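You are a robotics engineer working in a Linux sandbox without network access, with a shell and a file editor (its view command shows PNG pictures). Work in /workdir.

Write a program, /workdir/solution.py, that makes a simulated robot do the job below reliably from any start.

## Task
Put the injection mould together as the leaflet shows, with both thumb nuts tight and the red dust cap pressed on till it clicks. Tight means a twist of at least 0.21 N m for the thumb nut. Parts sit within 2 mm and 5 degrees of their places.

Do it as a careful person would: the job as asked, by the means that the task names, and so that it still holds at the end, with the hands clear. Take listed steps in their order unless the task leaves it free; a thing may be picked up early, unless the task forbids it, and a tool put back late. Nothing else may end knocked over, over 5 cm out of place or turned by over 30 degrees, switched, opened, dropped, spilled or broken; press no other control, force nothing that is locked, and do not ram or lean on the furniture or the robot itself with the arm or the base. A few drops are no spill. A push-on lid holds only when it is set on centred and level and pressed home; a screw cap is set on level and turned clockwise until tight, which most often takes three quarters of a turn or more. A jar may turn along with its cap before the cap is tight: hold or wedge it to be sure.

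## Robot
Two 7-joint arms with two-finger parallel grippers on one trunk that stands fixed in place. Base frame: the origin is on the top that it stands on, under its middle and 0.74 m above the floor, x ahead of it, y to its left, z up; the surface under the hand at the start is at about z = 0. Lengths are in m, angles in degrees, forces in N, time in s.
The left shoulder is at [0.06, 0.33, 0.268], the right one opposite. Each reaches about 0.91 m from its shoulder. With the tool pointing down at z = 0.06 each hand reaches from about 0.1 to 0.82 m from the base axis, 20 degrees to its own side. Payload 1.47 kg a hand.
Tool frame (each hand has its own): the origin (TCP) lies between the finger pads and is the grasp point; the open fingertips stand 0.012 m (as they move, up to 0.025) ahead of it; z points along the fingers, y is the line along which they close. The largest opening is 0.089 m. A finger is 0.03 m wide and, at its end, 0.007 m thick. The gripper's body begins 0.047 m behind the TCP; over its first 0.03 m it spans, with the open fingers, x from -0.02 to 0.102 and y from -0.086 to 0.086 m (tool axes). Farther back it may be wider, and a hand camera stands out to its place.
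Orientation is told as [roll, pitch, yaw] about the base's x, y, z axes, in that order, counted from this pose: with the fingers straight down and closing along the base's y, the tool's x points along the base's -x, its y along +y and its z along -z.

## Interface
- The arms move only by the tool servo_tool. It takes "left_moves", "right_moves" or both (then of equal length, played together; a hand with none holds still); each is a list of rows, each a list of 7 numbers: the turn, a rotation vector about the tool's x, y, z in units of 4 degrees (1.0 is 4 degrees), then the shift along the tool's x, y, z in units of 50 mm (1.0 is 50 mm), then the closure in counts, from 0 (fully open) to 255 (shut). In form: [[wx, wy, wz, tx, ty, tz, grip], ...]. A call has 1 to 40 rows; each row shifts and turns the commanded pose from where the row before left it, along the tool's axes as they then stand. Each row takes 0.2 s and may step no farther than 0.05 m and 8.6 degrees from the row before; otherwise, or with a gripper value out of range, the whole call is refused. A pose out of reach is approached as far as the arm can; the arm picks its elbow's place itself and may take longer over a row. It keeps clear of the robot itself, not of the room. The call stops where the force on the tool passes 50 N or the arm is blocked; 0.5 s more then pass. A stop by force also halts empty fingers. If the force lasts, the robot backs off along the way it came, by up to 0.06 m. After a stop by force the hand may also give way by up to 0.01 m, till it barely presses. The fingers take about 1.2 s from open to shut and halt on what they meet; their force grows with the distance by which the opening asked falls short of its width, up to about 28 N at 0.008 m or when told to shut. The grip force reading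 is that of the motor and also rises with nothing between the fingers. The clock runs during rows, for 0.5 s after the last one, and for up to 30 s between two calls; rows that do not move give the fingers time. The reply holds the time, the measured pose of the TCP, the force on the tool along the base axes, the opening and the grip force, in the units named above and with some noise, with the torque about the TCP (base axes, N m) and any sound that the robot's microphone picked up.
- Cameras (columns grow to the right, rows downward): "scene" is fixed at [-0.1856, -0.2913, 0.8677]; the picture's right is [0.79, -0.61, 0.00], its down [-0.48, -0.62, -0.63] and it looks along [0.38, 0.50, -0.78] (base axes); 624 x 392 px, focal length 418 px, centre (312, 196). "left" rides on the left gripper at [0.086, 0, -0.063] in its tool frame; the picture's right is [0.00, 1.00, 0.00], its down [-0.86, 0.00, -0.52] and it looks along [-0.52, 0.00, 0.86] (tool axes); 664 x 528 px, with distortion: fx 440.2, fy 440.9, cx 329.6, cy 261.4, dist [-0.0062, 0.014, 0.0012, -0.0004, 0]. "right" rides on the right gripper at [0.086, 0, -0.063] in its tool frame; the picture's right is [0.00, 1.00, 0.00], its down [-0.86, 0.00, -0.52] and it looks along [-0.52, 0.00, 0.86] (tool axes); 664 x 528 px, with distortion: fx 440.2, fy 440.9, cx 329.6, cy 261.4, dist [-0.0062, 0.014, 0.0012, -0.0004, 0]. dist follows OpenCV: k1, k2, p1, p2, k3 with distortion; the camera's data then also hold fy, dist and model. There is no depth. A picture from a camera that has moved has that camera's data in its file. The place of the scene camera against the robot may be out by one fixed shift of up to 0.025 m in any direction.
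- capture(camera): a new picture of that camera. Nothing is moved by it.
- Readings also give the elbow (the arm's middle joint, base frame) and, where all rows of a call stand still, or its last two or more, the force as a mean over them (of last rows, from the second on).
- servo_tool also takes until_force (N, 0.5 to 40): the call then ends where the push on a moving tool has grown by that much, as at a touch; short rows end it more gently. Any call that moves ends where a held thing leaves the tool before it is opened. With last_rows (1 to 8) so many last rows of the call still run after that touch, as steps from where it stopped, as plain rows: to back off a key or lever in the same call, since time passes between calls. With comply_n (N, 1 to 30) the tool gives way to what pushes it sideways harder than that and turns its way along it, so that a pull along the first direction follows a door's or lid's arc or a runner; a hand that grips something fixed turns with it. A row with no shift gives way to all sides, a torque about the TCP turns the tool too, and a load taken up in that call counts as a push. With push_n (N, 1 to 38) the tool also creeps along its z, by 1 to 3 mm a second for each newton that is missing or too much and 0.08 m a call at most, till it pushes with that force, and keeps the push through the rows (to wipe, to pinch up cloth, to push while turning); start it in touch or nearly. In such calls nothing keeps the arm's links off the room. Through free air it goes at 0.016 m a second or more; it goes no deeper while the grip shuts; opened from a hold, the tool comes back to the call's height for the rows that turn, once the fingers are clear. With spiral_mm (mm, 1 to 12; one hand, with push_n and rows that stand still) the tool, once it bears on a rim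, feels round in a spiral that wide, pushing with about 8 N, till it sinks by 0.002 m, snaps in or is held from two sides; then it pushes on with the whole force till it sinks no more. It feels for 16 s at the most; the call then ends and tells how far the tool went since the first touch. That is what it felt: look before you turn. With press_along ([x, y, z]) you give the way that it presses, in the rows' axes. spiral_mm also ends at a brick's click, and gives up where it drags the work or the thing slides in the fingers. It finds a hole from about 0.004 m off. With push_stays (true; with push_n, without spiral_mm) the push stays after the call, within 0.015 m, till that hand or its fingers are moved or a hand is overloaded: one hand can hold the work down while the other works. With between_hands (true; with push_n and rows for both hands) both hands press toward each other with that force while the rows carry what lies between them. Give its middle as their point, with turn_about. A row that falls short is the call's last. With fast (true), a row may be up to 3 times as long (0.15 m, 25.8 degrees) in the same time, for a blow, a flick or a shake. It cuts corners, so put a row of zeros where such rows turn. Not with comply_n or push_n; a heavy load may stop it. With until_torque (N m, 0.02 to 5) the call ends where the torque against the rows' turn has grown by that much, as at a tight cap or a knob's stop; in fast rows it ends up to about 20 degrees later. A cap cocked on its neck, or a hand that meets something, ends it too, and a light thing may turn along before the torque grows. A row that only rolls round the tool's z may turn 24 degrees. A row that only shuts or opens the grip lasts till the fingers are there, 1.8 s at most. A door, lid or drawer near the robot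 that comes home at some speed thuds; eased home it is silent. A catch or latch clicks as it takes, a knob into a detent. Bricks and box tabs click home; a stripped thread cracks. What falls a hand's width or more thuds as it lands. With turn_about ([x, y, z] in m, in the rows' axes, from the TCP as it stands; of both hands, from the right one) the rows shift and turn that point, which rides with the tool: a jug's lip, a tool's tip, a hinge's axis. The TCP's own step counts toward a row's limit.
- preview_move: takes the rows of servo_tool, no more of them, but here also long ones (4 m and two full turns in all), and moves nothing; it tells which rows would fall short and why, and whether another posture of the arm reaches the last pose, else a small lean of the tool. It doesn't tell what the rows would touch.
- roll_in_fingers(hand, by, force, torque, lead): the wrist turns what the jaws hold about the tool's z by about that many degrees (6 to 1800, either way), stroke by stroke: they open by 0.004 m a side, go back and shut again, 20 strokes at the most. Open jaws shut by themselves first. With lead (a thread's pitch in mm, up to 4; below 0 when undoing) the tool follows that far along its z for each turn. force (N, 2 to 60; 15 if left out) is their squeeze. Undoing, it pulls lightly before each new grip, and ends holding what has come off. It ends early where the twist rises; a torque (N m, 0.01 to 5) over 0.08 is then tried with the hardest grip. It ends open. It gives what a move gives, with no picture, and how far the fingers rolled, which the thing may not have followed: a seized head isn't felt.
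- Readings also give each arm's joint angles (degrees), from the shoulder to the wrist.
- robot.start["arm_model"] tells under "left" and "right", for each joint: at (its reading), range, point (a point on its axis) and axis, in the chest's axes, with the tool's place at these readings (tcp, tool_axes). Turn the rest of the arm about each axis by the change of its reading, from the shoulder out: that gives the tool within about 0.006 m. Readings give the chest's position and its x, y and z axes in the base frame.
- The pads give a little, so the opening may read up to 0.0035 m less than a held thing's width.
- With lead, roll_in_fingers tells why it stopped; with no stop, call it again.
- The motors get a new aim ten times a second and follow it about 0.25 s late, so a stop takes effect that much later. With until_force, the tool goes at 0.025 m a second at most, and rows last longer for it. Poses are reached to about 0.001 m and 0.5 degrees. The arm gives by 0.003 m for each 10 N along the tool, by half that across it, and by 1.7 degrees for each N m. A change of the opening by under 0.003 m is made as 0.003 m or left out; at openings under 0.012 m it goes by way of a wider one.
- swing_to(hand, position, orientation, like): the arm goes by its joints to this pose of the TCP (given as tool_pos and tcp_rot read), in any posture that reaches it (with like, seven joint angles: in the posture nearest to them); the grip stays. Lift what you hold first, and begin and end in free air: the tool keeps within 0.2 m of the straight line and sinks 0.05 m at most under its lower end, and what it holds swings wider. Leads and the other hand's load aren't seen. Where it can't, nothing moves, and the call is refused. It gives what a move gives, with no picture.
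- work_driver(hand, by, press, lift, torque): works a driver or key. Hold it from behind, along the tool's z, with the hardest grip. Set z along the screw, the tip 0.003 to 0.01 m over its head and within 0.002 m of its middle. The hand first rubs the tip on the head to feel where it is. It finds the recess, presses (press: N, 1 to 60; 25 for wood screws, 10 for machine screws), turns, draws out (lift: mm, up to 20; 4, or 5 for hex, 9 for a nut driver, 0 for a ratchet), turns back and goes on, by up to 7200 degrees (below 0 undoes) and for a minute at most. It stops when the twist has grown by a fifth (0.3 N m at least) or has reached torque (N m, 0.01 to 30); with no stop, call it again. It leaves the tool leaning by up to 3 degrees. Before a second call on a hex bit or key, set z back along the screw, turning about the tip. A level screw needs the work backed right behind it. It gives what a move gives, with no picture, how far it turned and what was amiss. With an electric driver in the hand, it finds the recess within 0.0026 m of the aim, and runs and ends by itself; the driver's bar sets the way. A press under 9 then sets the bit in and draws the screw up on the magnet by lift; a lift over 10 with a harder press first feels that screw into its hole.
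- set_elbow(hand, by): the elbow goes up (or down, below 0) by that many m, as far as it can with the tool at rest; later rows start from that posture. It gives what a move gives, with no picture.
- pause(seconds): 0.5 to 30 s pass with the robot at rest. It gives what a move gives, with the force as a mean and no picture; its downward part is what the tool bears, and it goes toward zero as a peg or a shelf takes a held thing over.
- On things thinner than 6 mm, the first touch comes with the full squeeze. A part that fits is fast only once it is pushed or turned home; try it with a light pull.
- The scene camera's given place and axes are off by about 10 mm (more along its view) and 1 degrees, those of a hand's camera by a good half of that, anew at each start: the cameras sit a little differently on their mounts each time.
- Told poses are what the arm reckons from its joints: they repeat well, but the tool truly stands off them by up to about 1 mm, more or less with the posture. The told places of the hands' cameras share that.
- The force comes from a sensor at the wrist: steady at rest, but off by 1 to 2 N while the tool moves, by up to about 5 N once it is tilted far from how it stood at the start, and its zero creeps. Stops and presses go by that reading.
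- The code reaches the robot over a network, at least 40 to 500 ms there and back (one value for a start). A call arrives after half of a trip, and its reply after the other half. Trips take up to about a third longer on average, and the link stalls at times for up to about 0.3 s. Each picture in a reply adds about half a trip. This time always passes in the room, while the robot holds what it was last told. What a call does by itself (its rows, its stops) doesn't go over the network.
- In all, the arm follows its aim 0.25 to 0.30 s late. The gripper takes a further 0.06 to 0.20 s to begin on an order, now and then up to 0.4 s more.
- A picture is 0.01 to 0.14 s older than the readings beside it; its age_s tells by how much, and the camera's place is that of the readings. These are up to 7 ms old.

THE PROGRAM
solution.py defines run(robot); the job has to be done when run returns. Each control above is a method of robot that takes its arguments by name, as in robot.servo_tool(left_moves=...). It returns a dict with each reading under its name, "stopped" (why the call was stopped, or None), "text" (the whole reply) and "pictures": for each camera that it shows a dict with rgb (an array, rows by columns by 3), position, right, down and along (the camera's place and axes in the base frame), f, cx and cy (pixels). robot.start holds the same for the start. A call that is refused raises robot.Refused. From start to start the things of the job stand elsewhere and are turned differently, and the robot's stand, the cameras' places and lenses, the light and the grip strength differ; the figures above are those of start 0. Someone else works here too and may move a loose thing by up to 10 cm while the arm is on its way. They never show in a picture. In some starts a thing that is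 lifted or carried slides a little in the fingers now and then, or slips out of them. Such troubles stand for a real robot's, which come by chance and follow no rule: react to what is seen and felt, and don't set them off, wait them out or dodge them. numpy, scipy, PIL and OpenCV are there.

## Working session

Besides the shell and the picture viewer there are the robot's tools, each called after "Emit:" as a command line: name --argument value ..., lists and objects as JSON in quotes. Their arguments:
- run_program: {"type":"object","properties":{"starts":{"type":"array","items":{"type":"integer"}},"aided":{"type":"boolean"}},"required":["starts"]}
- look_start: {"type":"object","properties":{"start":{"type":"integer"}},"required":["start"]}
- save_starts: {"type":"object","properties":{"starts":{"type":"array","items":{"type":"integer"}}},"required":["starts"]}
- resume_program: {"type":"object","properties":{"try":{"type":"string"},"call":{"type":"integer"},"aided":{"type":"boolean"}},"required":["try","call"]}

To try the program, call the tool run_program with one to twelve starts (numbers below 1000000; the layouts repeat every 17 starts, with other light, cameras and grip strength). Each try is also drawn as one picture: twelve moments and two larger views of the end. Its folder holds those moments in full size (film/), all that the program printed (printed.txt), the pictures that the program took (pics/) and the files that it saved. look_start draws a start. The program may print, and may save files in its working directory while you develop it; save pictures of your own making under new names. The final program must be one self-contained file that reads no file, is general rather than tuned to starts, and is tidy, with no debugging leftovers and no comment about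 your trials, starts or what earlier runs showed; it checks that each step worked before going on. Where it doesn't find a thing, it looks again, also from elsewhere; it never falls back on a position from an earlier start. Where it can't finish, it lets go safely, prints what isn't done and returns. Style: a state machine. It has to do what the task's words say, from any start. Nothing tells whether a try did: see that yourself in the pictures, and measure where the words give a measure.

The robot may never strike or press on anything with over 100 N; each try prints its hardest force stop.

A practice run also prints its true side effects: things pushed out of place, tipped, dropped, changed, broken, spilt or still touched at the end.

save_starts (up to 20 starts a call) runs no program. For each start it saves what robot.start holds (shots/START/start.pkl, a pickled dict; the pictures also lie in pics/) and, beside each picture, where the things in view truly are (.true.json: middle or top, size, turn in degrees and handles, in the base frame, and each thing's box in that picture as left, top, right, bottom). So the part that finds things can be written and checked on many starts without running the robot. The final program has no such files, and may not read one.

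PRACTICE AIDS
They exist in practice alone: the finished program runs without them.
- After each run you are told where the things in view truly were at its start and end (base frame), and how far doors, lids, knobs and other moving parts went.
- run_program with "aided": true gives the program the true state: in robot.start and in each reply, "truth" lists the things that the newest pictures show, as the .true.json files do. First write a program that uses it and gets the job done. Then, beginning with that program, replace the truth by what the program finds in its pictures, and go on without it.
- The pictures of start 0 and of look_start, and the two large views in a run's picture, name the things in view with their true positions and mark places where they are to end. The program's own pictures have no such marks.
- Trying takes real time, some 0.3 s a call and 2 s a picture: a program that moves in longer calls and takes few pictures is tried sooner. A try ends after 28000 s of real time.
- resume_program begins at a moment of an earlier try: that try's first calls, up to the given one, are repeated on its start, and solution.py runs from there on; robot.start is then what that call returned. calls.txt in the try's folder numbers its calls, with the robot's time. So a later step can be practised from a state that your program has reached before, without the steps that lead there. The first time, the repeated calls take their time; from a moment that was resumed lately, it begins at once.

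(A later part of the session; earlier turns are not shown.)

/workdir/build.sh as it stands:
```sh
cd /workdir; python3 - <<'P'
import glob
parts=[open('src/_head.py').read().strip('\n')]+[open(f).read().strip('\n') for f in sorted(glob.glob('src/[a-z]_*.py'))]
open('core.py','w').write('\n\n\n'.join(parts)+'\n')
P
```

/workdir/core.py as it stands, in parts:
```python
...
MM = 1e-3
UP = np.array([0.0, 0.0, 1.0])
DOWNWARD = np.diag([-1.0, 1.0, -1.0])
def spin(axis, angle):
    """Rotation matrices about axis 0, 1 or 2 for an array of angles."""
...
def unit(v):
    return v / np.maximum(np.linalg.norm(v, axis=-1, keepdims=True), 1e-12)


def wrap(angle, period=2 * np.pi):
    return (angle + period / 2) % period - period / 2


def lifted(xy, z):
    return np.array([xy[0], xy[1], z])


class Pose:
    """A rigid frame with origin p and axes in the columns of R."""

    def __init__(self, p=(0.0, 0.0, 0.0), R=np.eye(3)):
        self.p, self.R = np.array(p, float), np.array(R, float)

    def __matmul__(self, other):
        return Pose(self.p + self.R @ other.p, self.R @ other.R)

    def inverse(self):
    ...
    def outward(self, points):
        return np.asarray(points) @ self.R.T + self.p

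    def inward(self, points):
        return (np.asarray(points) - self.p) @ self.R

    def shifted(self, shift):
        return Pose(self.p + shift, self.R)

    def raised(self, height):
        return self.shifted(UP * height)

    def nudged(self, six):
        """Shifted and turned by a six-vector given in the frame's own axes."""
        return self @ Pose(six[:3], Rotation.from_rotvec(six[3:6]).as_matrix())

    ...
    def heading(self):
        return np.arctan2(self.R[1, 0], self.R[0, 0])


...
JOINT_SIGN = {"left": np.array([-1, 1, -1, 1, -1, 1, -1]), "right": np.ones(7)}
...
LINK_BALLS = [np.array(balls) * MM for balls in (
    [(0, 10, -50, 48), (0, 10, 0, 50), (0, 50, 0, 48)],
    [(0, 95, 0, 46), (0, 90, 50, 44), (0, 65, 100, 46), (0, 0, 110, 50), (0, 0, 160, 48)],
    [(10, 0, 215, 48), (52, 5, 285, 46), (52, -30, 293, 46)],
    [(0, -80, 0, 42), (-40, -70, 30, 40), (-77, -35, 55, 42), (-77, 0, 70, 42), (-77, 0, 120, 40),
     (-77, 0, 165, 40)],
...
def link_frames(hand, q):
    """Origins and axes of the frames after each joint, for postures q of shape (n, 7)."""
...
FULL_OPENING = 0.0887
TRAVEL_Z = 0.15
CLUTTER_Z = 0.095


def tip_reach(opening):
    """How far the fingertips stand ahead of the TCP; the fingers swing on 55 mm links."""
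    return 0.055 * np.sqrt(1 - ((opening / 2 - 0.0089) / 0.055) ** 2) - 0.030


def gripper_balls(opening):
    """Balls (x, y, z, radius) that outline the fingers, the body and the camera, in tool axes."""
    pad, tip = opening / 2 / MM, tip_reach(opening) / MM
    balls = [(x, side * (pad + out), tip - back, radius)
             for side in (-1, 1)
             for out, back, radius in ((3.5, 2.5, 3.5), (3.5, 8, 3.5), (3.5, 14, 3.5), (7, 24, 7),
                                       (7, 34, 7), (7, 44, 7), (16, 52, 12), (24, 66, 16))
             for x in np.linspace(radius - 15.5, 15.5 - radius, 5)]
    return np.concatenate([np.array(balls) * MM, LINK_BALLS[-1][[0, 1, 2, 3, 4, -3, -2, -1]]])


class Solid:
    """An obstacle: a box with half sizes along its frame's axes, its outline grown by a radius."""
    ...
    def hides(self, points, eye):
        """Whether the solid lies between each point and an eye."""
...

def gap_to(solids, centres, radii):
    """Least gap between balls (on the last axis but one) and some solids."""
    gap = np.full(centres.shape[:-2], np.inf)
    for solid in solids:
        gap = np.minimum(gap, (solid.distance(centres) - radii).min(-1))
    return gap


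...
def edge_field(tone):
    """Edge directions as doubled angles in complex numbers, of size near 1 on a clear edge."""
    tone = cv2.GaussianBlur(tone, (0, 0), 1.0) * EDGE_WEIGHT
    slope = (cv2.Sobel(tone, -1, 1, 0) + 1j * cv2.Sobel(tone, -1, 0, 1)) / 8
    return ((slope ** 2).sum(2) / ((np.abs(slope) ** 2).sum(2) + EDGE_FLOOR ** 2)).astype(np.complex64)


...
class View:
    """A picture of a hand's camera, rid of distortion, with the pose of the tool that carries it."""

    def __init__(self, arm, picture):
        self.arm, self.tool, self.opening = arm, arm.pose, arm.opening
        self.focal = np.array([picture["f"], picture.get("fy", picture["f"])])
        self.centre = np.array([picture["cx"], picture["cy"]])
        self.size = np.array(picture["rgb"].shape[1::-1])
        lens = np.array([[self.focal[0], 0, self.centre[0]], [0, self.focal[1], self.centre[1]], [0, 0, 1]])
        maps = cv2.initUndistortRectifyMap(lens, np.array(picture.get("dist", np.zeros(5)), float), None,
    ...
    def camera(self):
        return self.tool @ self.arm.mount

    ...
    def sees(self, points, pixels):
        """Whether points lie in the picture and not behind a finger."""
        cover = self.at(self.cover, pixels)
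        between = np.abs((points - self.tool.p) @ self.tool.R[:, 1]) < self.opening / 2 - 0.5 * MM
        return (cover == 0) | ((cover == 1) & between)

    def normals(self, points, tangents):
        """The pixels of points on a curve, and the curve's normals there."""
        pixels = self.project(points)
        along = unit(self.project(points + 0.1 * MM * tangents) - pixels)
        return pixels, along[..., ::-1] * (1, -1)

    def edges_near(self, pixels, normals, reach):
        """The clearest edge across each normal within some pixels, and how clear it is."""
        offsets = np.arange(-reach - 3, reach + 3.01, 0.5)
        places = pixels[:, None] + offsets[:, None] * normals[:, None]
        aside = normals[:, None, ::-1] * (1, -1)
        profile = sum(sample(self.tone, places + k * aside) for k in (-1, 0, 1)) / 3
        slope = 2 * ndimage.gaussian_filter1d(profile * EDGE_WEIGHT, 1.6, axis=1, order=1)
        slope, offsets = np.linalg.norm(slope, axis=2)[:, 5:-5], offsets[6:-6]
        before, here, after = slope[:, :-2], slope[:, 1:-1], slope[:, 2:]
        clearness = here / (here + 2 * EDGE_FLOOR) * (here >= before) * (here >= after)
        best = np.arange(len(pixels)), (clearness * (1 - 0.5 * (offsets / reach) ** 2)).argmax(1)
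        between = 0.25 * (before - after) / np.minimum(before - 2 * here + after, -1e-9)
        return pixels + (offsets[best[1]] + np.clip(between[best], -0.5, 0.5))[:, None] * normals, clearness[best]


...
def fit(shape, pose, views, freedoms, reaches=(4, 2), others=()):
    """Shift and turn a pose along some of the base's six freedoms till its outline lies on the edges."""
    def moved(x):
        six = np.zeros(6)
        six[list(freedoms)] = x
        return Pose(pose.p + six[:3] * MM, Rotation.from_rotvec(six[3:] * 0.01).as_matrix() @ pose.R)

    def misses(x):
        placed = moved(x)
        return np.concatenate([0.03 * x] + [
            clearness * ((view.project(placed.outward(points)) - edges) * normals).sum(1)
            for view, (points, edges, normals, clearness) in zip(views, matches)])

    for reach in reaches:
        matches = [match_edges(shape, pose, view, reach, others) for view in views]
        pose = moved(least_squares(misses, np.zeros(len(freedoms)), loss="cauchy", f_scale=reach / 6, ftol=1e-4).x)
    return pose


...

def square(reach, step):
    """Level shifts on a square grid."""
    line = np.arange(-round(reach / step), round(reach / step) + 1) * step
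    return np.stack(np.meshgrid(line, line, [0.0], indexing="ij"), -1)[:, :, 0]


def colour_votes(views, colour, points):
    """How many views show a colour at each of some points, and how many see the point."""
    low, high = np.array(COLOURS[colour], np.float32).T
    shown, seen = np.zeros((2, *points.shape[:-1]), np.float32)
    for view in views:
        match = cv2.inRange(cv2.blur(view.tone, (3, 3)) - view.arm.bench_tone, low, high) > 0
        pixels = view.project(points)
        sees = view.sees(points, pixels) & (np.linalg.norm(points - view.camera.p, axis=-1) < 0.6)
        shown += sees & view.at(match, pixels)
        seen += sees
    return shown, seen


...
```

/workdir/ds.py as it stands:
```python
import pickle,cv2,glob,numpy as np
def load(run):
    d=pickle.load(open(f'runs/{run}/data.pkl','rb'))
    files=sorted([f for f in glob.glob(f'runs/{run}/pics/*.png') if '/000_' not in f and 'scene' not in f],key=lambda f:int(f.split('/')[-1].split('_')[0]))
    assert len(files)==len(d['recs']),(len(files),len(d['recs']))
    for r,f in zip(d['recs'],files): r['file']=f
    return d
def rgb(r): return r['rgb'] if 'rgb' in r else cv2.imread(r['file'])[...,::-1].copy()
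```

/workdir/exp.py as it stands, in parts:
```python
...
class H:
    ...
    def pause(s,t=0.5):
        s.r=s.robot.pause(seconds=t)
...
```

```bash
cd /workdir && mkdir -p old && cp -r src old/src_a && cp core.py old/core_a.py && cat > src/_head.py <<'E'
"""Assemble the injection mould with two arms and their hand cameras.

The program surveys the bench, calibrates both cameras on the mould's base, and then runs a
state machine for each part in the leaflet's order: find it, grasp it, carry it, insert it,
fasten it if need be, and check it in a picture.  A part that has been moved or dropped is
searched for again; one that has fallen over or is out of easy reach is first stood on a free spot.
"""
from dataclasses import dataclass
from enum import Enum, auto

import cv2
import numpy as np
from scipy import ndimage
from scipy.optimize import least_squares
from scipy.spatial.distance import cdist
from scipy.spatial.transform import Rotation
E
python3 - <<'E'
s=open('src/a_kin.py').read()
s=s.replace('''class Pose:
''','''def square(reach, step):
    """Level shifts on a square grid."""
    line = np.arange(-round(reach / step), round(reach / step) + 1) * step
    return np.stack(np.meshgrid(line, line, [0.0], indexing="ij"), -1)[:, :, 0]


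class Pose:
''',1)
s=s.replace('''        return np.arctan2(self.R[1, 0], self.R[0, 0])
''','''        """The direction of the x axis, or of the z axis' lean for a frame that has been tipped about y."""
        return np.arctan2(-self.R[0, 1], self.R[1, 1])

    @property
    def tilt(self):
        return np.arccos(np.clip(self.R[2, 2], -1, 1))
''',1)
open('src/a_kin.py','w').write(s)
s=open('src/b_room.py').read()
s=s.replace('''TRAVEL_Z = 0.15
CLUTTER_Z = 0.095
''','''PAD_HALF_WIDTH, PAD_LENGTH = 0.015, 0.037
CLUTTER_Z = 0.095
TRAVEL_Z = 0.105
BODY_BALLS = LINK_BALLS[-1][[0, 1, 2, 3, 4, -3, -2, -1]]
''')
s=s.replace('''    return np.concatenate([np.array(balls) * MM, LINK_BALLS[-1][[0, 1, 2, 3, 4, -3, -2, -1]]])''','''    return np.concatenate([np.array(balls) * MM, BODY_BALLS + (0, 0, 0, 8 * MM)])''')
s=s.replace('''def gap_to(''','''class Backdrop:
    """What stands at the back of the bench: leaflets that lean away from their foot, and a wall."""

    def __init__(self, ys, foot, wall):
        self.ys, self.foot, self.wall = ys, foot, wall

    def distance(self, points):
        x, y, z = np.moveaxis(points, -1, 0)[..., None]
        ahead = np.minimum((self.foot - x) * np.cos(np.pi / 6) + np.minimum(z, 0.3) / 2, self.wall - x)
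        return np.sqrt((np.maximum(ahead, 0) ** 2 + (y - self.ys) ** 2).min(-1))


def gap_to(''',1)
open('src/b_room.py','w').write(s)
E
cat > src/c_arm.py <<'E'
# --------------------------------------------------------------------------
# One arm: readings, moves and its camera
# --------------------------------------------------------------------------
CAMERA_MOUNT = Pose([0.0861, 0.0, -0.063], spin(2, np.pi / 2) @ spin(0, np.radians(-31.15)))
PARKED = {"left": np.radians([100, 5, 0, 100, 0, 75, 0]), "right": np.radians([-100, 5, 0, 100, 0, 75, 0])}


class Setback(Exception):
    """A step did not work out; the state machine decides what to try next."""


class Arm:
    def __init__(self, robot, hand):
        self.robot, self.hand = robot, hand
        self.mount = CAMERA_MOUNT
        self.bench_tone = None
        self.base = None
        self.counts = 0.0
        self.sounds = ""
        self.note(robot.start)
        self.aim = self.pose

    def note(self, reply):
        """Take the arm's state from a reply."""
        def read(name):
            return np.array(reply[f"{self.hand}_{name}"], float)

        turn = Rotation.from_euler("xyz", read("tcp_rot"), degrees=True).as_matrix()
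        self.pose = Pose(read("tool_pos"), turn @ DOWNWARD)
        self.q = np.radians(read("joint angles")) * JOINT_SIGN[self.hand]
        self.opening = float(read("opening"))
        self.stopped, self.text = reply["stopped"], reply["text"]
        self.sounds += str(reply.get("heard") or "")

    def rows(self, goals, step):
        """Servo rows that lead along straight lines from the commanded pose through the goals."""
        rows, at = [], self.aim
        for goal in goals:
            turn = Rotation.from_matrix(at.R.T @ goal.R).as_rotvec()
            count = int(max(np.linalg.norm(goal.p - at.p) / step, np.linalg.norm(turn) / 0.1)) + 1
            for k in range(count):
                axes = at.R @ Rotation.from_rotvec(turn * k / count).as_matrix()
                shift = axes.T @ (goal.p - at.p) / count
                rows.append([*np.degrees(turn / count) / 4, *shift / 0.05, self.counts])
            at = goal
        return [[float(value) for value in row] for row in rows]

    def can_follow(self, *goals):
        reply = self.robot.preview_move(**{f"{self.hand}_moves": self.rows(goals, 0.03)})
        return "fall short" not in reply["text"]

    def move(self, *goals, step=0.025, rest=0, **options):
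        """Move straight through the goals; True if nothing stopped the move."""
        rows = self.rows(goals, step) + [[0.0] * 6 + [self.counts]] * rest
        self.note(self.robot.servo_tool(**{f"{self.hand}_moves": rows}, **options))
        self.aim = self.pose if self.stopped or "push_n" in options else goals[-1]
        return not self.stopped

    def grip(self, opening):
        self.counts = float(np.clip(255 * (1 - opening / FULL_OPENING), 0, 255))
        self.move(self.aim)

    def swing(self, q):
        p, R = (part[0] for part in link_frames(self.hand, q[None])[-1])
        self.note(self.robot.swing_to(
            hand=self.hand, position=p.tolist(),
            orientation=Rotation.from_matrix(R @ DOWNWARD).as_euler("xyz", degrees=True).tolist(),
            like=np.degrees(q * JOINT_SIGN[self.hand]).tolist()))
        self.aim = self.pose if self.stopped else Pose(p, R)
        return not self.stopped

    def roll(self, **options):
        """Turn what lies between the jaws, stroke by stroke; the jaws end open."""
        self.note(self.robot.roll_in_fingers(hand=self.hand, **options))
        self.aim = self.pose
        self.counts = 255 * (1 - self.opening / FULL_OPENING)

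    def look(self):
        """A picture with the arm at rest."""
        self.note(self.robot.pause(seconds=0.5))
        reply = self.robot.capture(camera=self.hand)
        self.sounds += str(reply.get("heard") or "")
        return View(self, reply["pictures"][self.hand])
E
cat > src/d_view.py <<'E'
# --------------------------------------------------------------------------
# Pictures: projection, edges and colours
# --------------------------------------------------------------------------
TONE_MIX = np.array([[1 / 3, 1 / 3, 1 / 3], [1, 0, -1], [-0.5, 1, -0.5]], np.float32)
EDGE_WEIGHT = np.array([1.0, 2.0, 2.0], np.float32)
EDGE_FLOOR = 0.02

# Ranges of lightness, warmth and greenness against the bench top's.
COLOURS = {
    "bench": [(-1.0, 0.5), (-0.08, 0.1), (-0.05, 0.05)],
    "steel": [(-0.8, 1.2), (-0.5, -0.14), (-0.15, 0.05)],
    "white": [(-0.1, 0.8), (-0.19, -0.07), (-0.06, 0.03)],
    "black": [(-2.5, -0.15), (-0.6, -0.15), (-0.15, 0.05)],
    "copper": [(-2.0, 1.0), (0.15, 0.85), (-0.17, 0.06)],
    "brass": [(-2.0, 1.0), (0.25, 1.4), (0.08, 0.5)],
    "red": [(-2.0, 1.0), (0.2, 1.4), (-0.9, -0.2)],
}


def tone_of(rgb):
    """Lightness, warmth and greenness on a log scale, so that shade and colour cast only shift them."""
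    return cv2.transform(cv2.log(rgb.astype(np.float32) + 15), TONE_MIX)


def edge_field(tone):
    """Edge directions as doubled angles in complex numbers, of size near 1 on a clear edge."""
    tone = cv2.GaussianBlur(tone, (0, 0), 1.0) * EDGE_WEIGHT
    slope = (cv2.Sobel(tone, -1, 1, 0) + 1j * cv2.Sobel(tone, -1, 0, 1)) / 8
    return ((slope ** 2).sum(2) / ((np.abs(slope) ** 2).sum(2) + EDGE_FLOOR ** 2)).astype(np.complex64)


class View:
    """A picture of a hand's camera, rid of distortion, with the pose of the tool that carries it."""

    def __init__(self, arm, picture):
        self.arm, self.tool, self.opening = arm, arm.pose, arm.opening
        self.focal = np.array([picture["f"], picture.get("fy", picture["f"])])
        self.centre = np.array([picture["cx"], picture["cy"]])
        self.size = np.array(picture["rgb"].shape[1::-1])
        lens = np.array([[self.focal[0], 0, self.centre[0]], [0, self.focal[1], self.centre[1]], [0, 0, 1]])
        maps = cv2.initUndistortRectifyMap(lens, np.array(picture.get("dist", np.zeros(5)), float), None,
                                           lens, self.size.tolist(), cv2.CV_32FC1)
        self.rgb = cv2.remap(np.ascontiguousarray(picture["rgb"]), *maps, cv2.INTER_CUBIC,
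                             borderMode=cv2.BORDER_REPLICATE)
        self.field = edge_field(tone_of(self.rgb))
        self.mount_camera()

    def mount_camera(self):
        """Place the camera by its arm's mount; mark the pixels of the fingers with 1, the border with 2."""
        self.camera = self.tool @ self.arm.mount
        self.cover = np.zeros(self.size[::-1], np.uint8)
        pad, tip = self.opening / 2, tip_reach(self.opening)
        for side in (-1, 1):
            corners = [(x, side * (pad + out * MM), tip - back * MM) for x in (-0.017, 0.017)
                       for out, back in ((-1, -1), (9, -1), (20, 18), (42, 50), (-4, 50))]
            pixels = self.project(self.tool.outward(corners)).astype(np.int32)
            cv2.fillConvexPoly(self.cover, cv2.convexHull(pixels), 1)
        cv2.rectangle(self.cover, (0, 0), (self.size - 1).tolist(), 2, 5)

    def project(self, points, camera=None):
        local = (camera or self.camera).inward(points)
        return local[..., :2] / np.maximum(local[..., 2:], 1e-3) * self.focal + self.centre

    def at(self, image, pixels):
        column, row = np.moveaxis(np.clip(np.rint(pixels), 0, self.size - 1).astype(int), -1, 0)
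        return image[row, column]

    def sees(self, points, pixels):
        """Whether points lie in the picture and not behind a finger."""
        cover = self.at(self.cover, pixels)
        between = np.abs((points - self.tool.p) @ self.tool.R[:, 1]) < self.opening / 2 - 0.5 * MM
        return (cover == 0) | ((cover == 1) & between)

    def usual_tone(self):
        return np.median(tone_of(self.rgb)[self.cover == 0], axis=0)

    def shows(self, colour):
        """The pixels that have a colour."""
        low, high = (np.array(COLOURS[colour]).T + self.arm.bench_tone).astype(np.float32)
        return cv2.inRange(tone_of(cv2.blur(self.rgb, (3, 3))), low, high) > 0

    def normals(self, points, tangents):
        """The pixels of points on a curve, and the curve's normals there."""
        pixels = self.project(points)
        along = unit(self.project(points + 0.1 * MM * tangents) - pixels)
        return pixels, along[..., ::-1] * (1, -1)

    def edges_near(self, pixels, normals, reach):
        """The clearest edge across each normal within some pixels, and how clear it is."""
        offsets = np.arange(-reach - 3, reach + 3.01, 0.5)
        places = pixels[:, None] + offsets[:, None] * normals[:, None]
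        aside = normals[:, None, ::-1] * (1, -1)
        profile = tone_of(np.mean([cv2.remap(self.rgb, (places + k * aside).astype(np.float32), None,
                                             cv2.INTER_LINEAR, borderMode=cv2.BORDER_REPLICATE)
                                   for k in (-1, 0, 1)], axis=0))
        slope = 2 * ndimage.gaussian_filter1d(profile * EDGE_WEIGHT, 1.6, axis=1, order=1)
        slope, offsets = np.linalg.norm(slope, axis=2)[:, 5:-5], offsets[6:-6]
        before, here, after = slope[:, :-2], slope[:, 1:-1], slope[:, 2:]
        clearness = here / (here + 2 * EDGE_FLOOR) * (here >= before) * (here >= after)
        best = np.arange(len(pixels)), (clearness * (1 - 0.5 * (offsets / reach) ** 2)).argmax(1)
        between = 0.25 * (before - after) / np.minimum(before - 2 * here + after, -1e-9)
        return pixels + (offsets[best[1]] + np.clip(between[best], -0.5, 0.5))[:, None] * normals, clearness[best]


def colour_votes(views, colour, points):
    """How many views show a colour at each of some points, and how many see the point."""
    shown, seen = np.zeros((2, *points.shape[:-1]), np.float32)
    for view in views:
        pixels = view.project(points)
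        sees = view.sees(points, pixels) & (np.linalg.norm(points - view.camera.p, axis=-1) < 0.6)
        shown += sees & view.at(view.shows(colour), pixels)
        seen += sees
    return shown, seen
E
cat > src/e_shape.py <<'E'
# --------------------------------------------------------------------------
# The things of the job
# --------------------------------------------------------------------------
class Kind:
    """A kind of thing, in mm over its foot: round tiers (radius, low, high) or a slab (x, y, z sizes),
    further rims (x, y, z, radius) that show as edges, and the tilts in degrees at which it can rest."""

    def __init__(self, name, colour, count, tiers=(), slab=None, rims=(), tilts=(0,), spacing=1.5):
        self.name, self.colour, self.count, self.spacing = name, colour, count, spacing * MM
        self.tiers, self.tilts = np.array(tiers).reshape(-1, 3) * MM, np.radians(tilts)
        self.is_round = slab is None
        self.blocks = [((low + high) / 2, (0, 0, (high - low) / 2), radius) for radius, low, high in self.tiers]
        self.grips = [(2 * radius, low, high) for radius, low, high in self.tiers]
        circles = [*np.array(rims).reshape(-1, 4) * MM]
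        circles += [(0, 0, z, radius) for radius, *ends in self.tiers for z in ends]
        curves = []
        for x, y, z, radius in circles:
            turns = spin(2, np.linspace(0, 2 * np.pi, int(2 * np.pi * radius / self.spacing), endpoint=False))
            curves.append(((x, y, z) + radius * turns[..., 0], turns[..., 1]))
        if slab:
            half = np.array(slab) / 2 * MM
            self.blocks, self.grips = [(half[2], half, 0.0)], [(2 * half[0], 0.0, 2 * half[2])]
            corners = half * [(1, 1, 2), (-1, 1, 2), (-1, -1, 2), (1, -1, 2)]
            curves += [self.line(a, b) for a, b in zip(corners, np.roll(corners, 1, 0))]
        self.points, self.tangents = map(np.concatenate, zip(*curves))
        self.hull = np.concatenate([self.points, self.points * (1, 1, 0)] if slab else [self.points])
        self.height = self.points[:, 2].max()
        self.middle = UP * self.height / 2

    def line(self, a, b):
        points = np.linspace(a, b, int(np.linalg.norm(b - a) / self.spacing) + 3)[1:-1]
        return points, np.tile(unit(b - a), (len(points), 1))

    def solids(self, pose):
        return [Solid(pose @ Pose(UP * middle), half, radius) for middle, half, radius in self.blocks]

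    def lowest(self, pose):
        return pose.outward(self.hull)[:, 2].min()

    def resting(self, axes, spot):
        """The pose with given axes that has its middle over a spot and rests at the spot's height."""
        return Pose(lifted(spot - axes @ self.middle, spot[2] - self.lowest(Pose(R=axes))), axes)

    def outline(self, pose, eye, others=()):
        """Points and tangents, in the thing's frame, of the edges that an eye can see."""
        x, y, _ = pose.inward(eye)
        curves = [(self.points, self.tangents)]
        for radius, low, high in self.tiers:
            for side in (-1, 1):
                grazing = np.arctan2(y, x) + side * np.arccos(radius / max(np.hypot(x, y), radius))
                foot = radius * spin(2, grazing)[:, 0]
                curves.append(self.line(lifted(foot, low), lifted(foot, high)))
        points, tangents = map(np.concatenate, zip(*curves))
        for solid in [*(self.solids(pose) if self.is_round else ()), *others]:
            shown = ~solid.hides(pose.outward(points), eye)
            points, tangents = points[shown], tangents[shown]
        return points, tangents


def mirrored(x, y):
    return sorted({(a * x, b * y) for a in (1, -1) for b in (1, -1)}, reverse=True)


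def holes(z, *patterns):
    """Both rims of chamfered holes (x, y, radius, chamfer), mirrored about both axes."""
    return [(*place, z - cut, radius - cut) for x, y, radius, chamfer in patterns
            for place in mirrored(x, y) for cut in sorted({0, chamfer})]


def bores(*circles):
    return [(0, 0, z, radius) for z, radius in circles]


BASE = Kind("mould base", "steel", 1, slab=(72, 200, 30), spacing=3,
            rims=holes(30, (0, 27, 18.2, 1), (16, 56, 7.2, 1)))
PLATE = Kind("cavity plate", "steel", 1, slab=(58, 200, 20), spacing=2,
             rims=holes(20, (0, 0, 7, 0.8), (0, 27, 4.8, 0.6), (16, 56, 7, 0.8), (0, 83, 5.2, 0.8)))
PILLAR_BLOCK = Kind("pillar block", "white", 1, slab=(44, 179, 16), spacing=2,
                    rims=holes(16, (0, 22.5, 6.8, 0), (0, 67.5, 6.8, 0)))
PIN_BLOCK = Kind("pin block", "white", 1, slab=(44, 140, 16), spacing=2)
INSERT = Kind("core insert", "copper", 2, [(17, 0.8, 18), (12.4, 18, 31)], tilts=(0, 90, 180),
              rims=bores((32, 11.4), (32, 5.1), (0, 4.2)))
PIN = Kind("core pin", "black", 2, [(4, 1, 43)], rims=bores((44, 2.9), (0, 2.9)), tilts=(0, 90), spacing=1)
PILLAR = Kind("guide pillar", "steel", 4, [(6, 1.8, 40.2)], rims=bores((42, 4.2), (0, 4.2)), tilts=(0, 90),
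              spacing=1)
NUT = Kind("thumb nut", "brass", 2, [(8, 0, 8), (14.1, 9, 17.3)], tilts=(0, 54, 90, 180),
           rims=bores((18, 13.6), (18, 4.2), (0, 4.2)))
BUSH = Kind("sprue bush", "brass", 1, [(5.9, 1.5, 19.5), (10.9, 19.6, 39)], tilts=(0, 90, 180),
            rims=bores((40, 9.9), (0, 4.5)))
RING = Kind("locating ring", "black", 1, [(18.9, 0, 10)], rims=bores((10, 12), (0, 12)), tilts=(0, 90))
CAP = Kind("dust cap", "red", 1, [(13.9, 0, 11.5)], rims=bores((12.5, 13), (0, 11.3)), tilts=(0, 90, 180))
SLABS = (PLATE, PILLAR_BLOCK, PIN_BLOCK)
ROUND_PARTS = (CAP, INSERT, BUSH, NUT, RING, PIN, PILLAR)
PIN_SUNK = 11 * MM


@dataclass(eq=False)
class Thing:
    kind: Kind
    pose: Pose

    @property
    def middle(self):
        return self.pose.outward(self.kind.middle)

    @property
    def solids(self):
        return self.kind.solids(self.pose)


@dataclass(eq=False)
class Seat:
    """A part's place in the mould's frame, with the heights of its foot where it enters, where it
    comes to rest and where it is home, and the least height of the fingertips over its foot."""
    kind: Kind
    x: float
    y: float
    entry: float
    rest: float
    home: float
    tip: float

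    def pose(self, base, z):
        return base @ Pose((self.x, self.y, z))


def leaflet_order():
    steps = [(INSERT, (0, 27), 30, 12, 12, 20), (PIN, (0, 27), 44, 12, 12, 34),
             (PILLAR, (16, 56), 30, 12, 12, 27), (PLATE, (0, 0), 66, 30, 30, 3),
             (NUT, (0, 83), 66, 58, 50, 5), (BUSH, (0, 0), 50, 30.5, 30.5, 23),
             (RING, (0, 0), 71, 50, 50, 2), (CAP, (0, 0), 71, 62, 60.5, 2)]
    return [Seat(kind, *np.array([*place, *heights]) * MM)
            for kind, pattern, *heights in steps for place in mirrored(*pattern)]
E
cat > src/f_search.py <<'E'
# --------------------------------------------------------------------------
# Finding and measuring things in pictures
# --------------------------------------------------------------------------
CELL = 2.5 * MM
GROUND = square(0.85, CELL)[300:640] + (0.0, 0.05, 0.0)
NO_SHIFT = np.zeros((1, 3))
LEVEL, HEIGHT, FLAT, FREE = (0, 1), (2,), (0, 1, 5), (0, 1, 2, 3, 4, 5)


def support(kind, pose, view, others=(), shifts=NO_SHIFT):
    """For each shift of a pose: how well a picture bears its outline out, and the share of it in sight."""
    points, tangents = kind.outline(pose, view.camera.p, others)
    if not len(points):
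        return np.zeros((2, len(shifts)))
    unhidden = len(points) / len(kind.outline(pose, view.camera.p)[0]) if others else 1.0
    normals = view.normals(pose.outward(points), tangents @ pose.R.T)[1]
    points = pose.outward(points) + shifts[:, None]
    pixels = view.project(points)
    seen = view.sees(points, pixels)
    agreement = (view.at(view.field, pixels) * (normals @ (1, -1j)) ** 2).real
    return np.array([(agreement * seen).sum(1) / np.maximum(seen.sum(1), 1), seen.mean(1) * unhidden])


def evidence(kind, pose, views, others=()):
    """How well some views together bear a pose out: near 0 for chance, near 1 for a perfect match."""
    agreement, seen = np.array([support(kind, pose, view, others)[:, 0] for view in views]).reshape(-1, 2).T
    return (agreement * seen).sum() / (seen.sum() + 0.05)


def fit(kind, pose, views, freedoms, others=(), reaches=(4, 2)):
    """Shift and turn a pose along some of the base's six freedoms till its outline lies on the edges."""
    def match(view, reach):
        points, tangents = kind.outline(pose, view.camera.p, others)
        pixels, normals = view.normals(pose.outward(points), tangents @ pose.R.T)
        seen = view.sees(pose.outward(points), pixels)
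        if not seen.any():
            return []
        return [(view, points[seen], normals[seen], *view.edges_near(pixels[seen], normals[seen], reach))]

    def moved(x):
        six = np.zeros(6)
        six[list(freedoms)] = x
        axes = Rotation.from_rotvec(six[3:] * 0.01).as_matrix() @ pose.R
        return Pose(pose.p + six[:3] * MM + (pose.R - axes) @ kind.middle, axes)

    def misses(x):
        placed = moved(x)
        return np.concatenate([0.1 * x] + [
            clearness * ((view.project(placed.outward(points)) - edges) * normals).sum(1)
            for view, points, normals, edges, clearness in matches])

    for reach in reaches:
        matches = [found for view in views for found in match(view, reach)]
        pose = moved(least_squares(misses, np.zeros(len(freedoms)), loss="cauchy", f_scale=reach / 6, ftol=1e-4).x)
    return pose


def best_shift(kind, pose, views, shifts, others=()):
    shifts = shifts.reshape(-1, 3)
    total = sum(support(kind, pose, view, others, shifts).prod(0) for view in views)
    return pose.shifted(shifts[np.argmax(total)])


def clear_views(kind, pose, views, others, share):
    """The four nearest views that have a given share of a thing in sight."""
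    views = sorted(views, key=lambda view: np.linalg.norm(view.camera.p - pose.p))
    return [view for view in views if support(kind, pose, view, others)[1, 0] > share][:4]


def settle(kind, pose, views, others=(), reach=6 * MM):
    """The best fitting pose at the same height near a guess, and the evidence for it."""
    views = clear_views(kind, pose, views, others, 0.35)
    if not views:
        return pose, 0.0
    pose = best_shift(kind, pose, views, square(reach, max(0.7 * MM, reach / 16)), others)
    if kind.is_round and abs(pose.R[2, 2]) > 0.9:
        pose = fit(kind, pose, views, LEVEL, others, (3, 2))
    else:
        pose = fit(kind, pose, views, FLAT, others, (8, 6, 4, 2))
    return pose, evidence(kind, pose, views, others)


def gauge_height(kind, pose, view, others, below, above):
    """The best fitting pose straight below or above a guess, and the evidence for it."""
    pose = best_shift(kind, pose, [view], np.arange(-below, above, 0.25 * MM)[:, None] * UP, others)
    pose = fit(kind, fit(kind, pose, [view], HEIGHT, others), [view], LEVEL, others)
    return pose, evidence(kind, pose, [view], others)


def likely_poses(kind, tilt, views, ground):
    """Poses, best first, at which a thing resting at some tilt would cover a patch of its colour."""
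    is_lying = abs(np.cos(tilt)) < 0.9
    rest = kind.resting(spin(1, tilt), np.zeros(3))
    level = rest.outward(kind.middle)[2] if is_lying else kind.height
    shown, seen = colour_votes(views, kind.colour, ground + UP * level)
    headings = np.radians(range(0, 360, 12) if is_lying else [0] if kind.is_round else range(0, 180, 4))
    stencil = square(np.linalg.norm(kind.points, axis=1).max() + 0.012, CELL) + UP * (level - 2 * MM)
    scores = []
    for heading in headings:
        gap = gap_to(kind.solids(Pose(R=spin(2, heading)) @ rest), stencil[..., None, :], 0.0)
        inside, around = gap <= 0, (gap > 2 * MM) & (gap < 10 * MM)
        scores.append(cv2.filter2D(shown / (seen + 0.3), -1, inside / inside.sum() - 0.6 * around / around.sum()))
    score, turn = np.max(scores, 0), np.argmax(scores, 0)
    peaks = np.argwhere((score == ndimage.maximum_filter(score, 9)) & (score > 0.15))
    return [Pose(ground[i, j], spin(2, headings[turn[i, j]])) @ rest
            for i, j in sorted(peaks, key=lambda peak: -score[tuple(peak)])]


def sight_base(guess, view):
    """The base as one picture of an uncalibrated camera shows it, and the evidence for it."""
    found = [best_shift(BASE, guess.raised(height), [view], square(0.036, 2 * MM)) for height in (-0.01, 0, 0.01)]
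    found = [fit(BASE, pose, [view], FREE, reaches=(10, 8, 4, 2, 2)) for pose in found]
    return max(((pose, support(BASE, pose, view).prod()) for pose in found), key=lambda pair: pair[1])


def calibrate(views, found):
    """The camera mount and the pose of the base that explain where each view alone shows the base,
    and the mean miss in pixels."""
    spots = BASE.points[::8]
    shown = [view.project(pose.outward(spots)) for view, pose in zip(views, found)]
    seen = [view.sees(pose.outward(spots), pixels) for view, pose, pixels in zip(views, found, shown)]

    def unpack(x):
        return (CAMERA_MOUNT.nudged(x[:6] * np.repeat([0.006, 0.008], 3)),
                Pose(lifted(found[0].p[:2] + 0.05 * x[6:8], 0), spin(2, found[0].heading + 0.1 * x[8])))

    def misses(x):
        mount, pose = unpack(x)
        return np.concatenate([x] + [0.3 * (view.project(pose.outward(spots), view.tool @ mount) - pixels)[ok].ravel()
                                     for view, pixels, ok in zip(views, shown, seen)])

    solution = least_squares(misses, np.zeros(9), loss="soft_l1")
    return *unpack(solution.x), np.abs(solution.fun[9:]).mean() / 0.3
E
cat > src/g_bench.py <<'E'
# --------------------------------------------------------------------------
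# What is known about the bench
# --------------------------------------------------------------------------
ROBOT_FEET = [Solid(Pose((x, y, height / 2)), (0, 0, height / 2), radius) for x, y, radius, height in (
    (0.06, 0.33, 0.064, 0.012), (0.06, 0.33, 0.047, 0.2), (0.06, -0.33, 0.064, 0.012),
    (0.06, -0.33, 0.047, 0.2), (0.0, 0.0, 0.053, 0.1))]
WORK_REACH = 0.56
UPRIGHT_BONUS = 0.08


def least_evidence(kind):
    """Bright steel mirrors the bench, so a pillar's outline is fainter than the others."""
    return 0.42 if kind is PILLAR else 0.52 if kind.is_round else 0.62


class Bench:
    def __init__(self):
        self.base = None
        self.loose, self.fitted = [], []
        self.backdrop = Backdrop(GROUND[0, ::4, 1], foot=0.44, wall=0.6)

    def solids(self, without=None):
        """Everything that stands on the bench, but for one thing."""
        solids = ROBOT_FEET + [solid for thing in self.loose + self.fitted if thing is not without
                               for solid in thing.solids]
        if self.base is not None:
            solids += BASE.solids(self.base)
            for side in (-1, 1):
                stud, tab, nipple = (self.base @ Pose(np.array(place) * MM) for place in (
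                    (0, side * 83, 48), (0, side * 110, 5), (46, side * 64, 15)))
                solids += [Solid(stud, (0, 0, 0.018), 0.004), Solid(tab, (0.012, 0.011, 0.005)),
                           Solid(nipple, (0.011, 0.006, 0.006))]
        return solids

    def slabs(self):
        return [thing for thing in [Thing(BASE, self.base)] + self.loose + self.fitted if not thing.kind.is_round]

    def level_at(self, point, without=None):
        """The height of the flat top on which a thing would rest at a point."""
        return max([0.0] + [slab.pose.p[2] + slab.kind.height for slab in self.slabs()
                            if slab is not without and without.kind.is_round
                            and slab.solids[0].distance(lifted(point, slab.middle[2])) < 0])

    def find_base(self, views):
        for guess in likely_poses(BASE, 0.0, views, GROUND)[:6]:
            for view in clear_views(BASE, guess, views, (), 0.7):
                pose, score = sight_base(guess, view)
                if score > 0.5:
                    return Pose(lifted(pose.p, 0), spin(2, wrap(pose.heading, np.pi)))
        return None

    def map_backdrop(self, views):
        """Find where the bare bench ends toward the back."""
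        bare = colour_votes(views, "bench", GROUND)[0] > 0
        bare = ndimage.binary_opening(bare, np.ones((3, 3)))
        bare |= gap_to(self.solids(), GROUND[..., None, :], 0.0) < 0.012
        patches = ndimage.label(bare)[0]
        bare = patches == np.bincount(patches[bare]).argmax()
        wide = ndimage.maximum_filter(ndimage.minimum_filter(~bare, 37), 37)
        foot = np.where(wide & (GROUND[..., 0] > 0.4), GROUND[..., 0], GROUND[-1, 0, 0]).min(0)
        self.backdrop = Backdrop(GROUND[0, ::4, 1], ndimage.minimum_filter1d(foot, 5)[::4], foot.max())

    def sightings(self, kind, tilt, level, views, ground, without=None):
        """Pairs of evidence and thing for a kind that rests at some tilt and height."""
        others = self.solids(without)
        sunk = PIN_SUNK if kind is PIN and level and not tilt else 0.0
        found = []
        for guess in likely_poses(kind, tilt, views, ground + UP * (level - sunk)):
            thing = Thing(kind, guess)
            if (abs(self.level_at(thing.middle, thing) - level) < MM and gap_to(others, thing.middle[None], 0.0) > 0.003
                    and abs(thing.middle[1] - self.base.p[1]) < WORK_REACH
                    and (not kind.is_round or self.backdrop.distance(thing.middle) > 0.008)):
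                ends = [guess, guess @ Pose(2 * kind.middle, spin(0, np.pi))] if np.isclose(tilt, np.pi / 2) else [guess]
                thing.pose, score = max((settle(kind, end, views, others) for end in ends), key=lambda pair: pair[1])
                found.append((score - (UPRIGHT_BONUS if tilt else 0.0), thing))
                if len(found) == (50 if kind.is_round else 6):
                    break
        return found

    def missing(self, kind):
        return kind.count - sum(thing.kind is kind for thing in self.loose + self.fitted)

    def accept(self, found):
        """Add the best borne out of some sightings for as long as things of their kind are missing."""
        for score, thing in sorted(found, key=lambda pair: -pair[0]):
            if (self.missing(thing.kind) and score > least_evidence(thing.kind)
                    and gap_to(self.solids(), thing.middle[None], 0.0) > 0.003):
                self.loose.append(thing)

    def find_standing(self, kinds, views):
        """Look for missing things where they normally stand: on the bench, and the pins in their block."""
        for kind in kinds:
            if self.missing(kind):
                level = PIN_BLOCK.height if kind is PIN else 0.0
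                self.accept(self.sightings(kind, 0.0, level, views, GROUND))

    def find_fallen(self, kind, views):
        """Look for a missing part in every way that it can rest, on the bench and on what has a flat top."""
        grounds = [(0.0, GROUND)] + [(slab.pose.p[2] + slab.kind.height, square(0.12, CELL) + lifted(slab.pose.p, 0))
                                     for slab in self.slabs() if kind.is_round]
        self.accept([found for level, ground in grounds for tilt in kind.tilts
                     for found in self.sightings(kind, tilt, level, views, ground)])

    def refresh(self, thing, view):
        """Measure a thing again from close by, in whichever way it rests; False if it is not there."""
        kind, level = thing.kind, self.level_at(thing.middle, thing)
        pose, score = settle(kind, thing.pose, [view], self.solids(thing), 8 * MM)
        found = [(score - (UPRIGHT_BONUS if pose.tilt > 0.2 else 0.0), Thing(kind, pose))]
        if kind.is_round:
            ground = square(0.04, CELL) + lifted(thing.middle, 0)
            found += [pair for tilt in kind.tilts for pair in self.sightings(kind, tilt, level, [view], ground, thing)]
        score, best = max(found, key=lambda pair: pair[0])
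        if score > least_evidence(kind):
            thing.pose = best.pose
        return score > least_evidence(kind)

    def forget_gone(self, views):
        """Forget the loose things that are plainly no longer where they were; True if there were any."""
        gone = []
        for thing in self.loose:
            others = self.solids(thing)
            near = [view for view in clear_views(thing.kind, thing.pose, views, others, 0.7)
                    if np.linalg.norm(view.camera.p - thing.middle) < 0.45]
            if near and settle(thing.kind, thing.pose, near, others, 3 * MM)[1] < 0.6 * least_evidence(thing.kind):
                gone.append(thing)
        self.loose = [thing for thing in self.loose if thing not in gone]
        return bool(gone)

    def free_spots(self, near):
        """Roomy spots on the bench within easy reach, the nearest to a point first."""
        spots = (square(0.4, 0.025) + lifted(self.base.p, 0)).reshape(-1, 3)
        spots = spots[(spots[:, 0] > 0.17) & (spots[:, 0] < 0.45)]
        room = gap_to(self.solids() + [self.backdrop], spots[:, None], 0.0)
        cost = np.linalg.norm(spots - lifted(near, 0), axis=1) + 6 * np.maximum(0.09 - room, 0)
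        return spots[[index for index in cost.argsort() if room[index] > 0.045]]
E
sh build.sh; cat > vd.py <<'E'
from core import *
from ds import load,rgb
import os,pickle,time,sys
np.set_printoptions(suppress=True,precision=2,linewidth=190)
RUNS=['007_start1','007_start2','009_start4','009_start5']+[f'009_start{i}' for i in range(7,17)]
KINDS={k.name:k for k in(*SLABS,*ROUND_PARTS)}
class FakeArm:
    def __init__(s,h): s.hand=h;s.mount=CAMERA_MOUNT
class Run:
    def __init__(s,name,cal=True):
        s.name=name;d=load(name);s.recs=d['recs'];s.base=d['base'];s.arms={h:FakeArm(h) for h in('left','right')}
        for h,a in s.arms.items():
            f=f'tmp/cal_{name}_{h}.pkl'
            if cal and os.path.exists(f): s.arms[h].__dict__.update(pickle.load(open(f,'rb')))
    def view(s,i):
        r=s.recs[i];a=s.arms[r['hand']];a.pose=Pose(r['p'],r['R']);a.opening=r['opening']
        v=View(a,dict(r,rgb=rgb(r)));v.rec=r;v.i=i;return v
    def idx(s,tag,hand=None): return [i for i,r in enumerate(s.recs) if r['tag'].startswith(tag) and hand in(None,r['hand'])]
    def views(s,tag,hand=None): return [s.view(i) for i in s.idx(tag,hand)]
def tpose(t): return Pose(lifted(t['centre'],t['foot_top_z'][0]),spin(2,np.radians(t['yaw']+90)))
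def target(v):
    name=v.rec['tag'].split(' ',1)[1];ts=[t for t in v.rec['truth'] if t['name']==name]
    if not ts: return name,None,None
    t=min(ts,key=lambda t:np.hypot(*(np.array(t['centre'])-v.tool.p)[:2]))
    return name,t,tpose(t)
def draw(v,items,crop=None,sc=2,others=()):
    im=cv2.resize(v.rgb[...,::-1],None,fx=sc,fy=sc,interpolation=cv2.INTER_CUBIC);allp=[]
    for sh,pose in items:
        P,T=sh.outline(pose,v.camera.p,others);P=pose.outward(P);px=v.project(P);ok=v.sees(P,px);allp.append(px)
        for p,o in zip(px,ok): cv2.circle(im,tuple(int(c) for c in np.clip((p+.5)*sc-.5,-1e4,1e4)*8),6,(0,255,0) if o else (0,0,255),-1,cv2.LINE_AA,3)
    if crop:
        c=(allp[0].mean(0)+.5)*sc;im=cv2.getRectSubPix(im,(crop,crop),(float(int(c[0]))+.5,float(int(c[1]))+.5))
    return im[::-1,::-1].copy()
def tile(ims,cols,out='tmp/m.png'):
    ims=list(ims)
    while len(ims)%cols: ims.append(ims[0]*0)
    cv2.imwrite(out,np.vstack([np.hstack(ims[i:i+cols]) for i in range(0,len(ims),cols)]))
def par(f,items):
    import multiprocessing as mp
    cv2.setNumThreads(1)
    with mp.get_context('fork').Pool(2) as p: return p.map(f,items,1)
E
cat > t23.py <<'E'
from vd import *
def one(n):
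    R=Run(n,False);V=R.views('survey');t0=time.time();B=Bench();out=n[4:]
    for h,a in R.arms.items(): a.bench_tone=np.median([v.usual_tone() for v in V if v.arm is a],0)
    g=B.find_base(V);out+=f' base {(g.p-R.base)[:2]*1e3} {np.degrees(g.heading):.1f}';B.base=g
    V+=R.views('calib')
    for h,a in R.arms.items():
        S=[(v,*sight_base(g,v)) for v in V if v.arm is a and support(BASE,g,v)[1,0]>.6 and np.linalg.norm(v.camera.p-g.p)<.45];S=[s for s in S if s[2]>.5]
        a.mount,a.base,e=calibrate([s[0] for s in S],[s[1] for s in S]);out+=f' {h[0]}{len(S)} e{e:.2f} {(a.base.p-R.base)[:2]*1e3}';B.base=a.base
    for v in V: v.mount_camera()
    t1=time.time();B.find_standing(SLABS,V);B.map_backdrop(V);B.find_standing(ROUND_PARTS,V)
    for a in R.arms.values(): pickle.dump(dict(mount=a.mount,base=a.base,bench_tone=a.bench_tone),open(f'tmp/cal_{n}_{a.hand}.pkl','wb'))
    T=[t for v in V for t in v.rec['truth']]
    for th in B.loose:
        e=min(np.linalg.norm(np.array(t['centre'])-th.middle) for t in T if t['name']==th.kind.name)
        if e>.002: out+=f' OFF {th.kind.name} {th.middle*1e3} {e*1e3:.1f}'
    out+=f' missing {[k.name for k in KINDS.values() if B.missing(k)]} {t1-t0:.0f}s {time.time()-t1:.0f}s'
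    pickle.dump(dict(base=B.base,loose=[(t.kind.name,t.pose) for t in B.loose],backdrop=B.backdrop),open(f'tmp/bench_{n}.pkl','wb'))
    im=(np.clip(colour_votes(V,'bench',GROUND)[0],0,3)*60).astype(np.uint8);im=np.dstack([im]*3)
    ij=lambda p:(int((p[1]-GROUND[0,0,1])/CELL),int((p[0]-GROUND[0,0,0])/CELL))
    for y,x in zip(B.backdrop.ys,B.backdrop.foot): cv2.circle(im,ij((x,y)),1,(0,0,255),-1)
    for th in B.loose: cv2.circle(im,ij(th.middle),3,(0,255,0),-1)
    for lf in [t for t in T if 'leaflet' in t['name']]:
        Rr=spin(2,np.radians(lf['yaw']+90));f=np.array([*lf['centre'][:2],0])-Rr[:,0]*.0965
        for s in(-1,1): cv2.circle(im,ij(f+s*.21*Rr[:,1]),4,(255,128,0),1)
    return out,im[::-1,::-1]
r=par(one,RUNS)
print('\n'.join(x[0] for x in r));tile([x[1] for x in r],3)
E
OMP_NUM_THREADS=1 python3 t23.py
```

```text
start1 base [-5.65  8.14] 0.0 l8 e0.22 [-0.58 -0.07] r6 e0.16 [-0.46 -0.18] missing [] 8s 27s
start2 base [ 1.88 -0.1 ] 0.3 l8 e0.25 [0.09 0.35] r5 e0.24 [ 0.53 -0.64] missing [] 7s 27s
start4 base [1.36 3.15] 0.4 l8 e0.23 [0.11 0.82] r6 e0.15 [-0.11 -0.02] missing [] 8s 32s
start5 base [6.06 1.99] -0.9 l8 e0.23 [ 0.61 -0.34] r8 e0.27 [ 0.12 -0.27] missing [] 8s 30s
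start7 base [-0.21 -5.93] -0.2 l8 e0.28 [0.1  0.43] r8 e0.25 [-0.21 -0.68] missing [] 8s 31s
start8 base [-2.43 -1.45] 0.3 l8 e0.25 [-0.45  0.36] r8 e0.21 [ 0.3  -0.38] missing [] 8s 29s
start9 base [3.01 1.52] -0.5 l6 e0.15 [ 0.43 -0.27] r8 e0.32 [ 0.21 -0.52] missing ['guide pillar'] 8s 28s
start10 base [-2.5  5.3] -0.1 l8 e0.22 [ 0.95 -0.34] r8 e0.23 [-0.09 -0.16] missing [] 7s 30s
start11 base [-5.04 -5.45] -0.4 l8 e0.18 [-0.11  0.46] r7 e0.25 [-0.62 -0.17] OFF sprue bush [ 362.24 -345.59   20.  ] 2.5 OFF thumb nut [ 357.21 -305.11    9.  ] 2.0 OFF locating ring [ 422.33 -272.9     5.  ] 2.2 missing [] 10s 26s
start12 base [-3.77  2.94] -0.1 l8 e0.22 [-0.25 -0.41] r8 e0.28 [0.4  0.79] missing [] 8s 28s
start13 base [-3.85  3.25] -0.0 l8 e0.26 [0.16 0.3 ] r8 e0.21 [0.14 0.79] missing [] 9s 27s
start14 base [-0.92  6.3 ] 0.8 l4 e0.13 [-0.    0.05] r8 e0.24 [ 0.53 -0.02] missing [] 10s 22s
start15 base [ 1.05 -1.52] -0.1 l6 e0.12 [-0.24 -0.27] r8 e0.30 [ 0.61 -0.1 ] OFF guide pillar [ -72.93 -356.4    21.  ] 358.0 OFF guide pillar [102.07 137.28  21.  ] 7.7 OFF guide pillar [427.77 221.94  21.  ] 2.0 OFF guide pillar [229.5 -51.6  21. ] 2.6 missing ['core pin'] 7s 24s
start16 base [-7.43  2.63] 0.2 l8 e0.44 [-0.17  0.71] r8 e0.31 [ 0.07 -0.17] missing [] 8s 27s
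```

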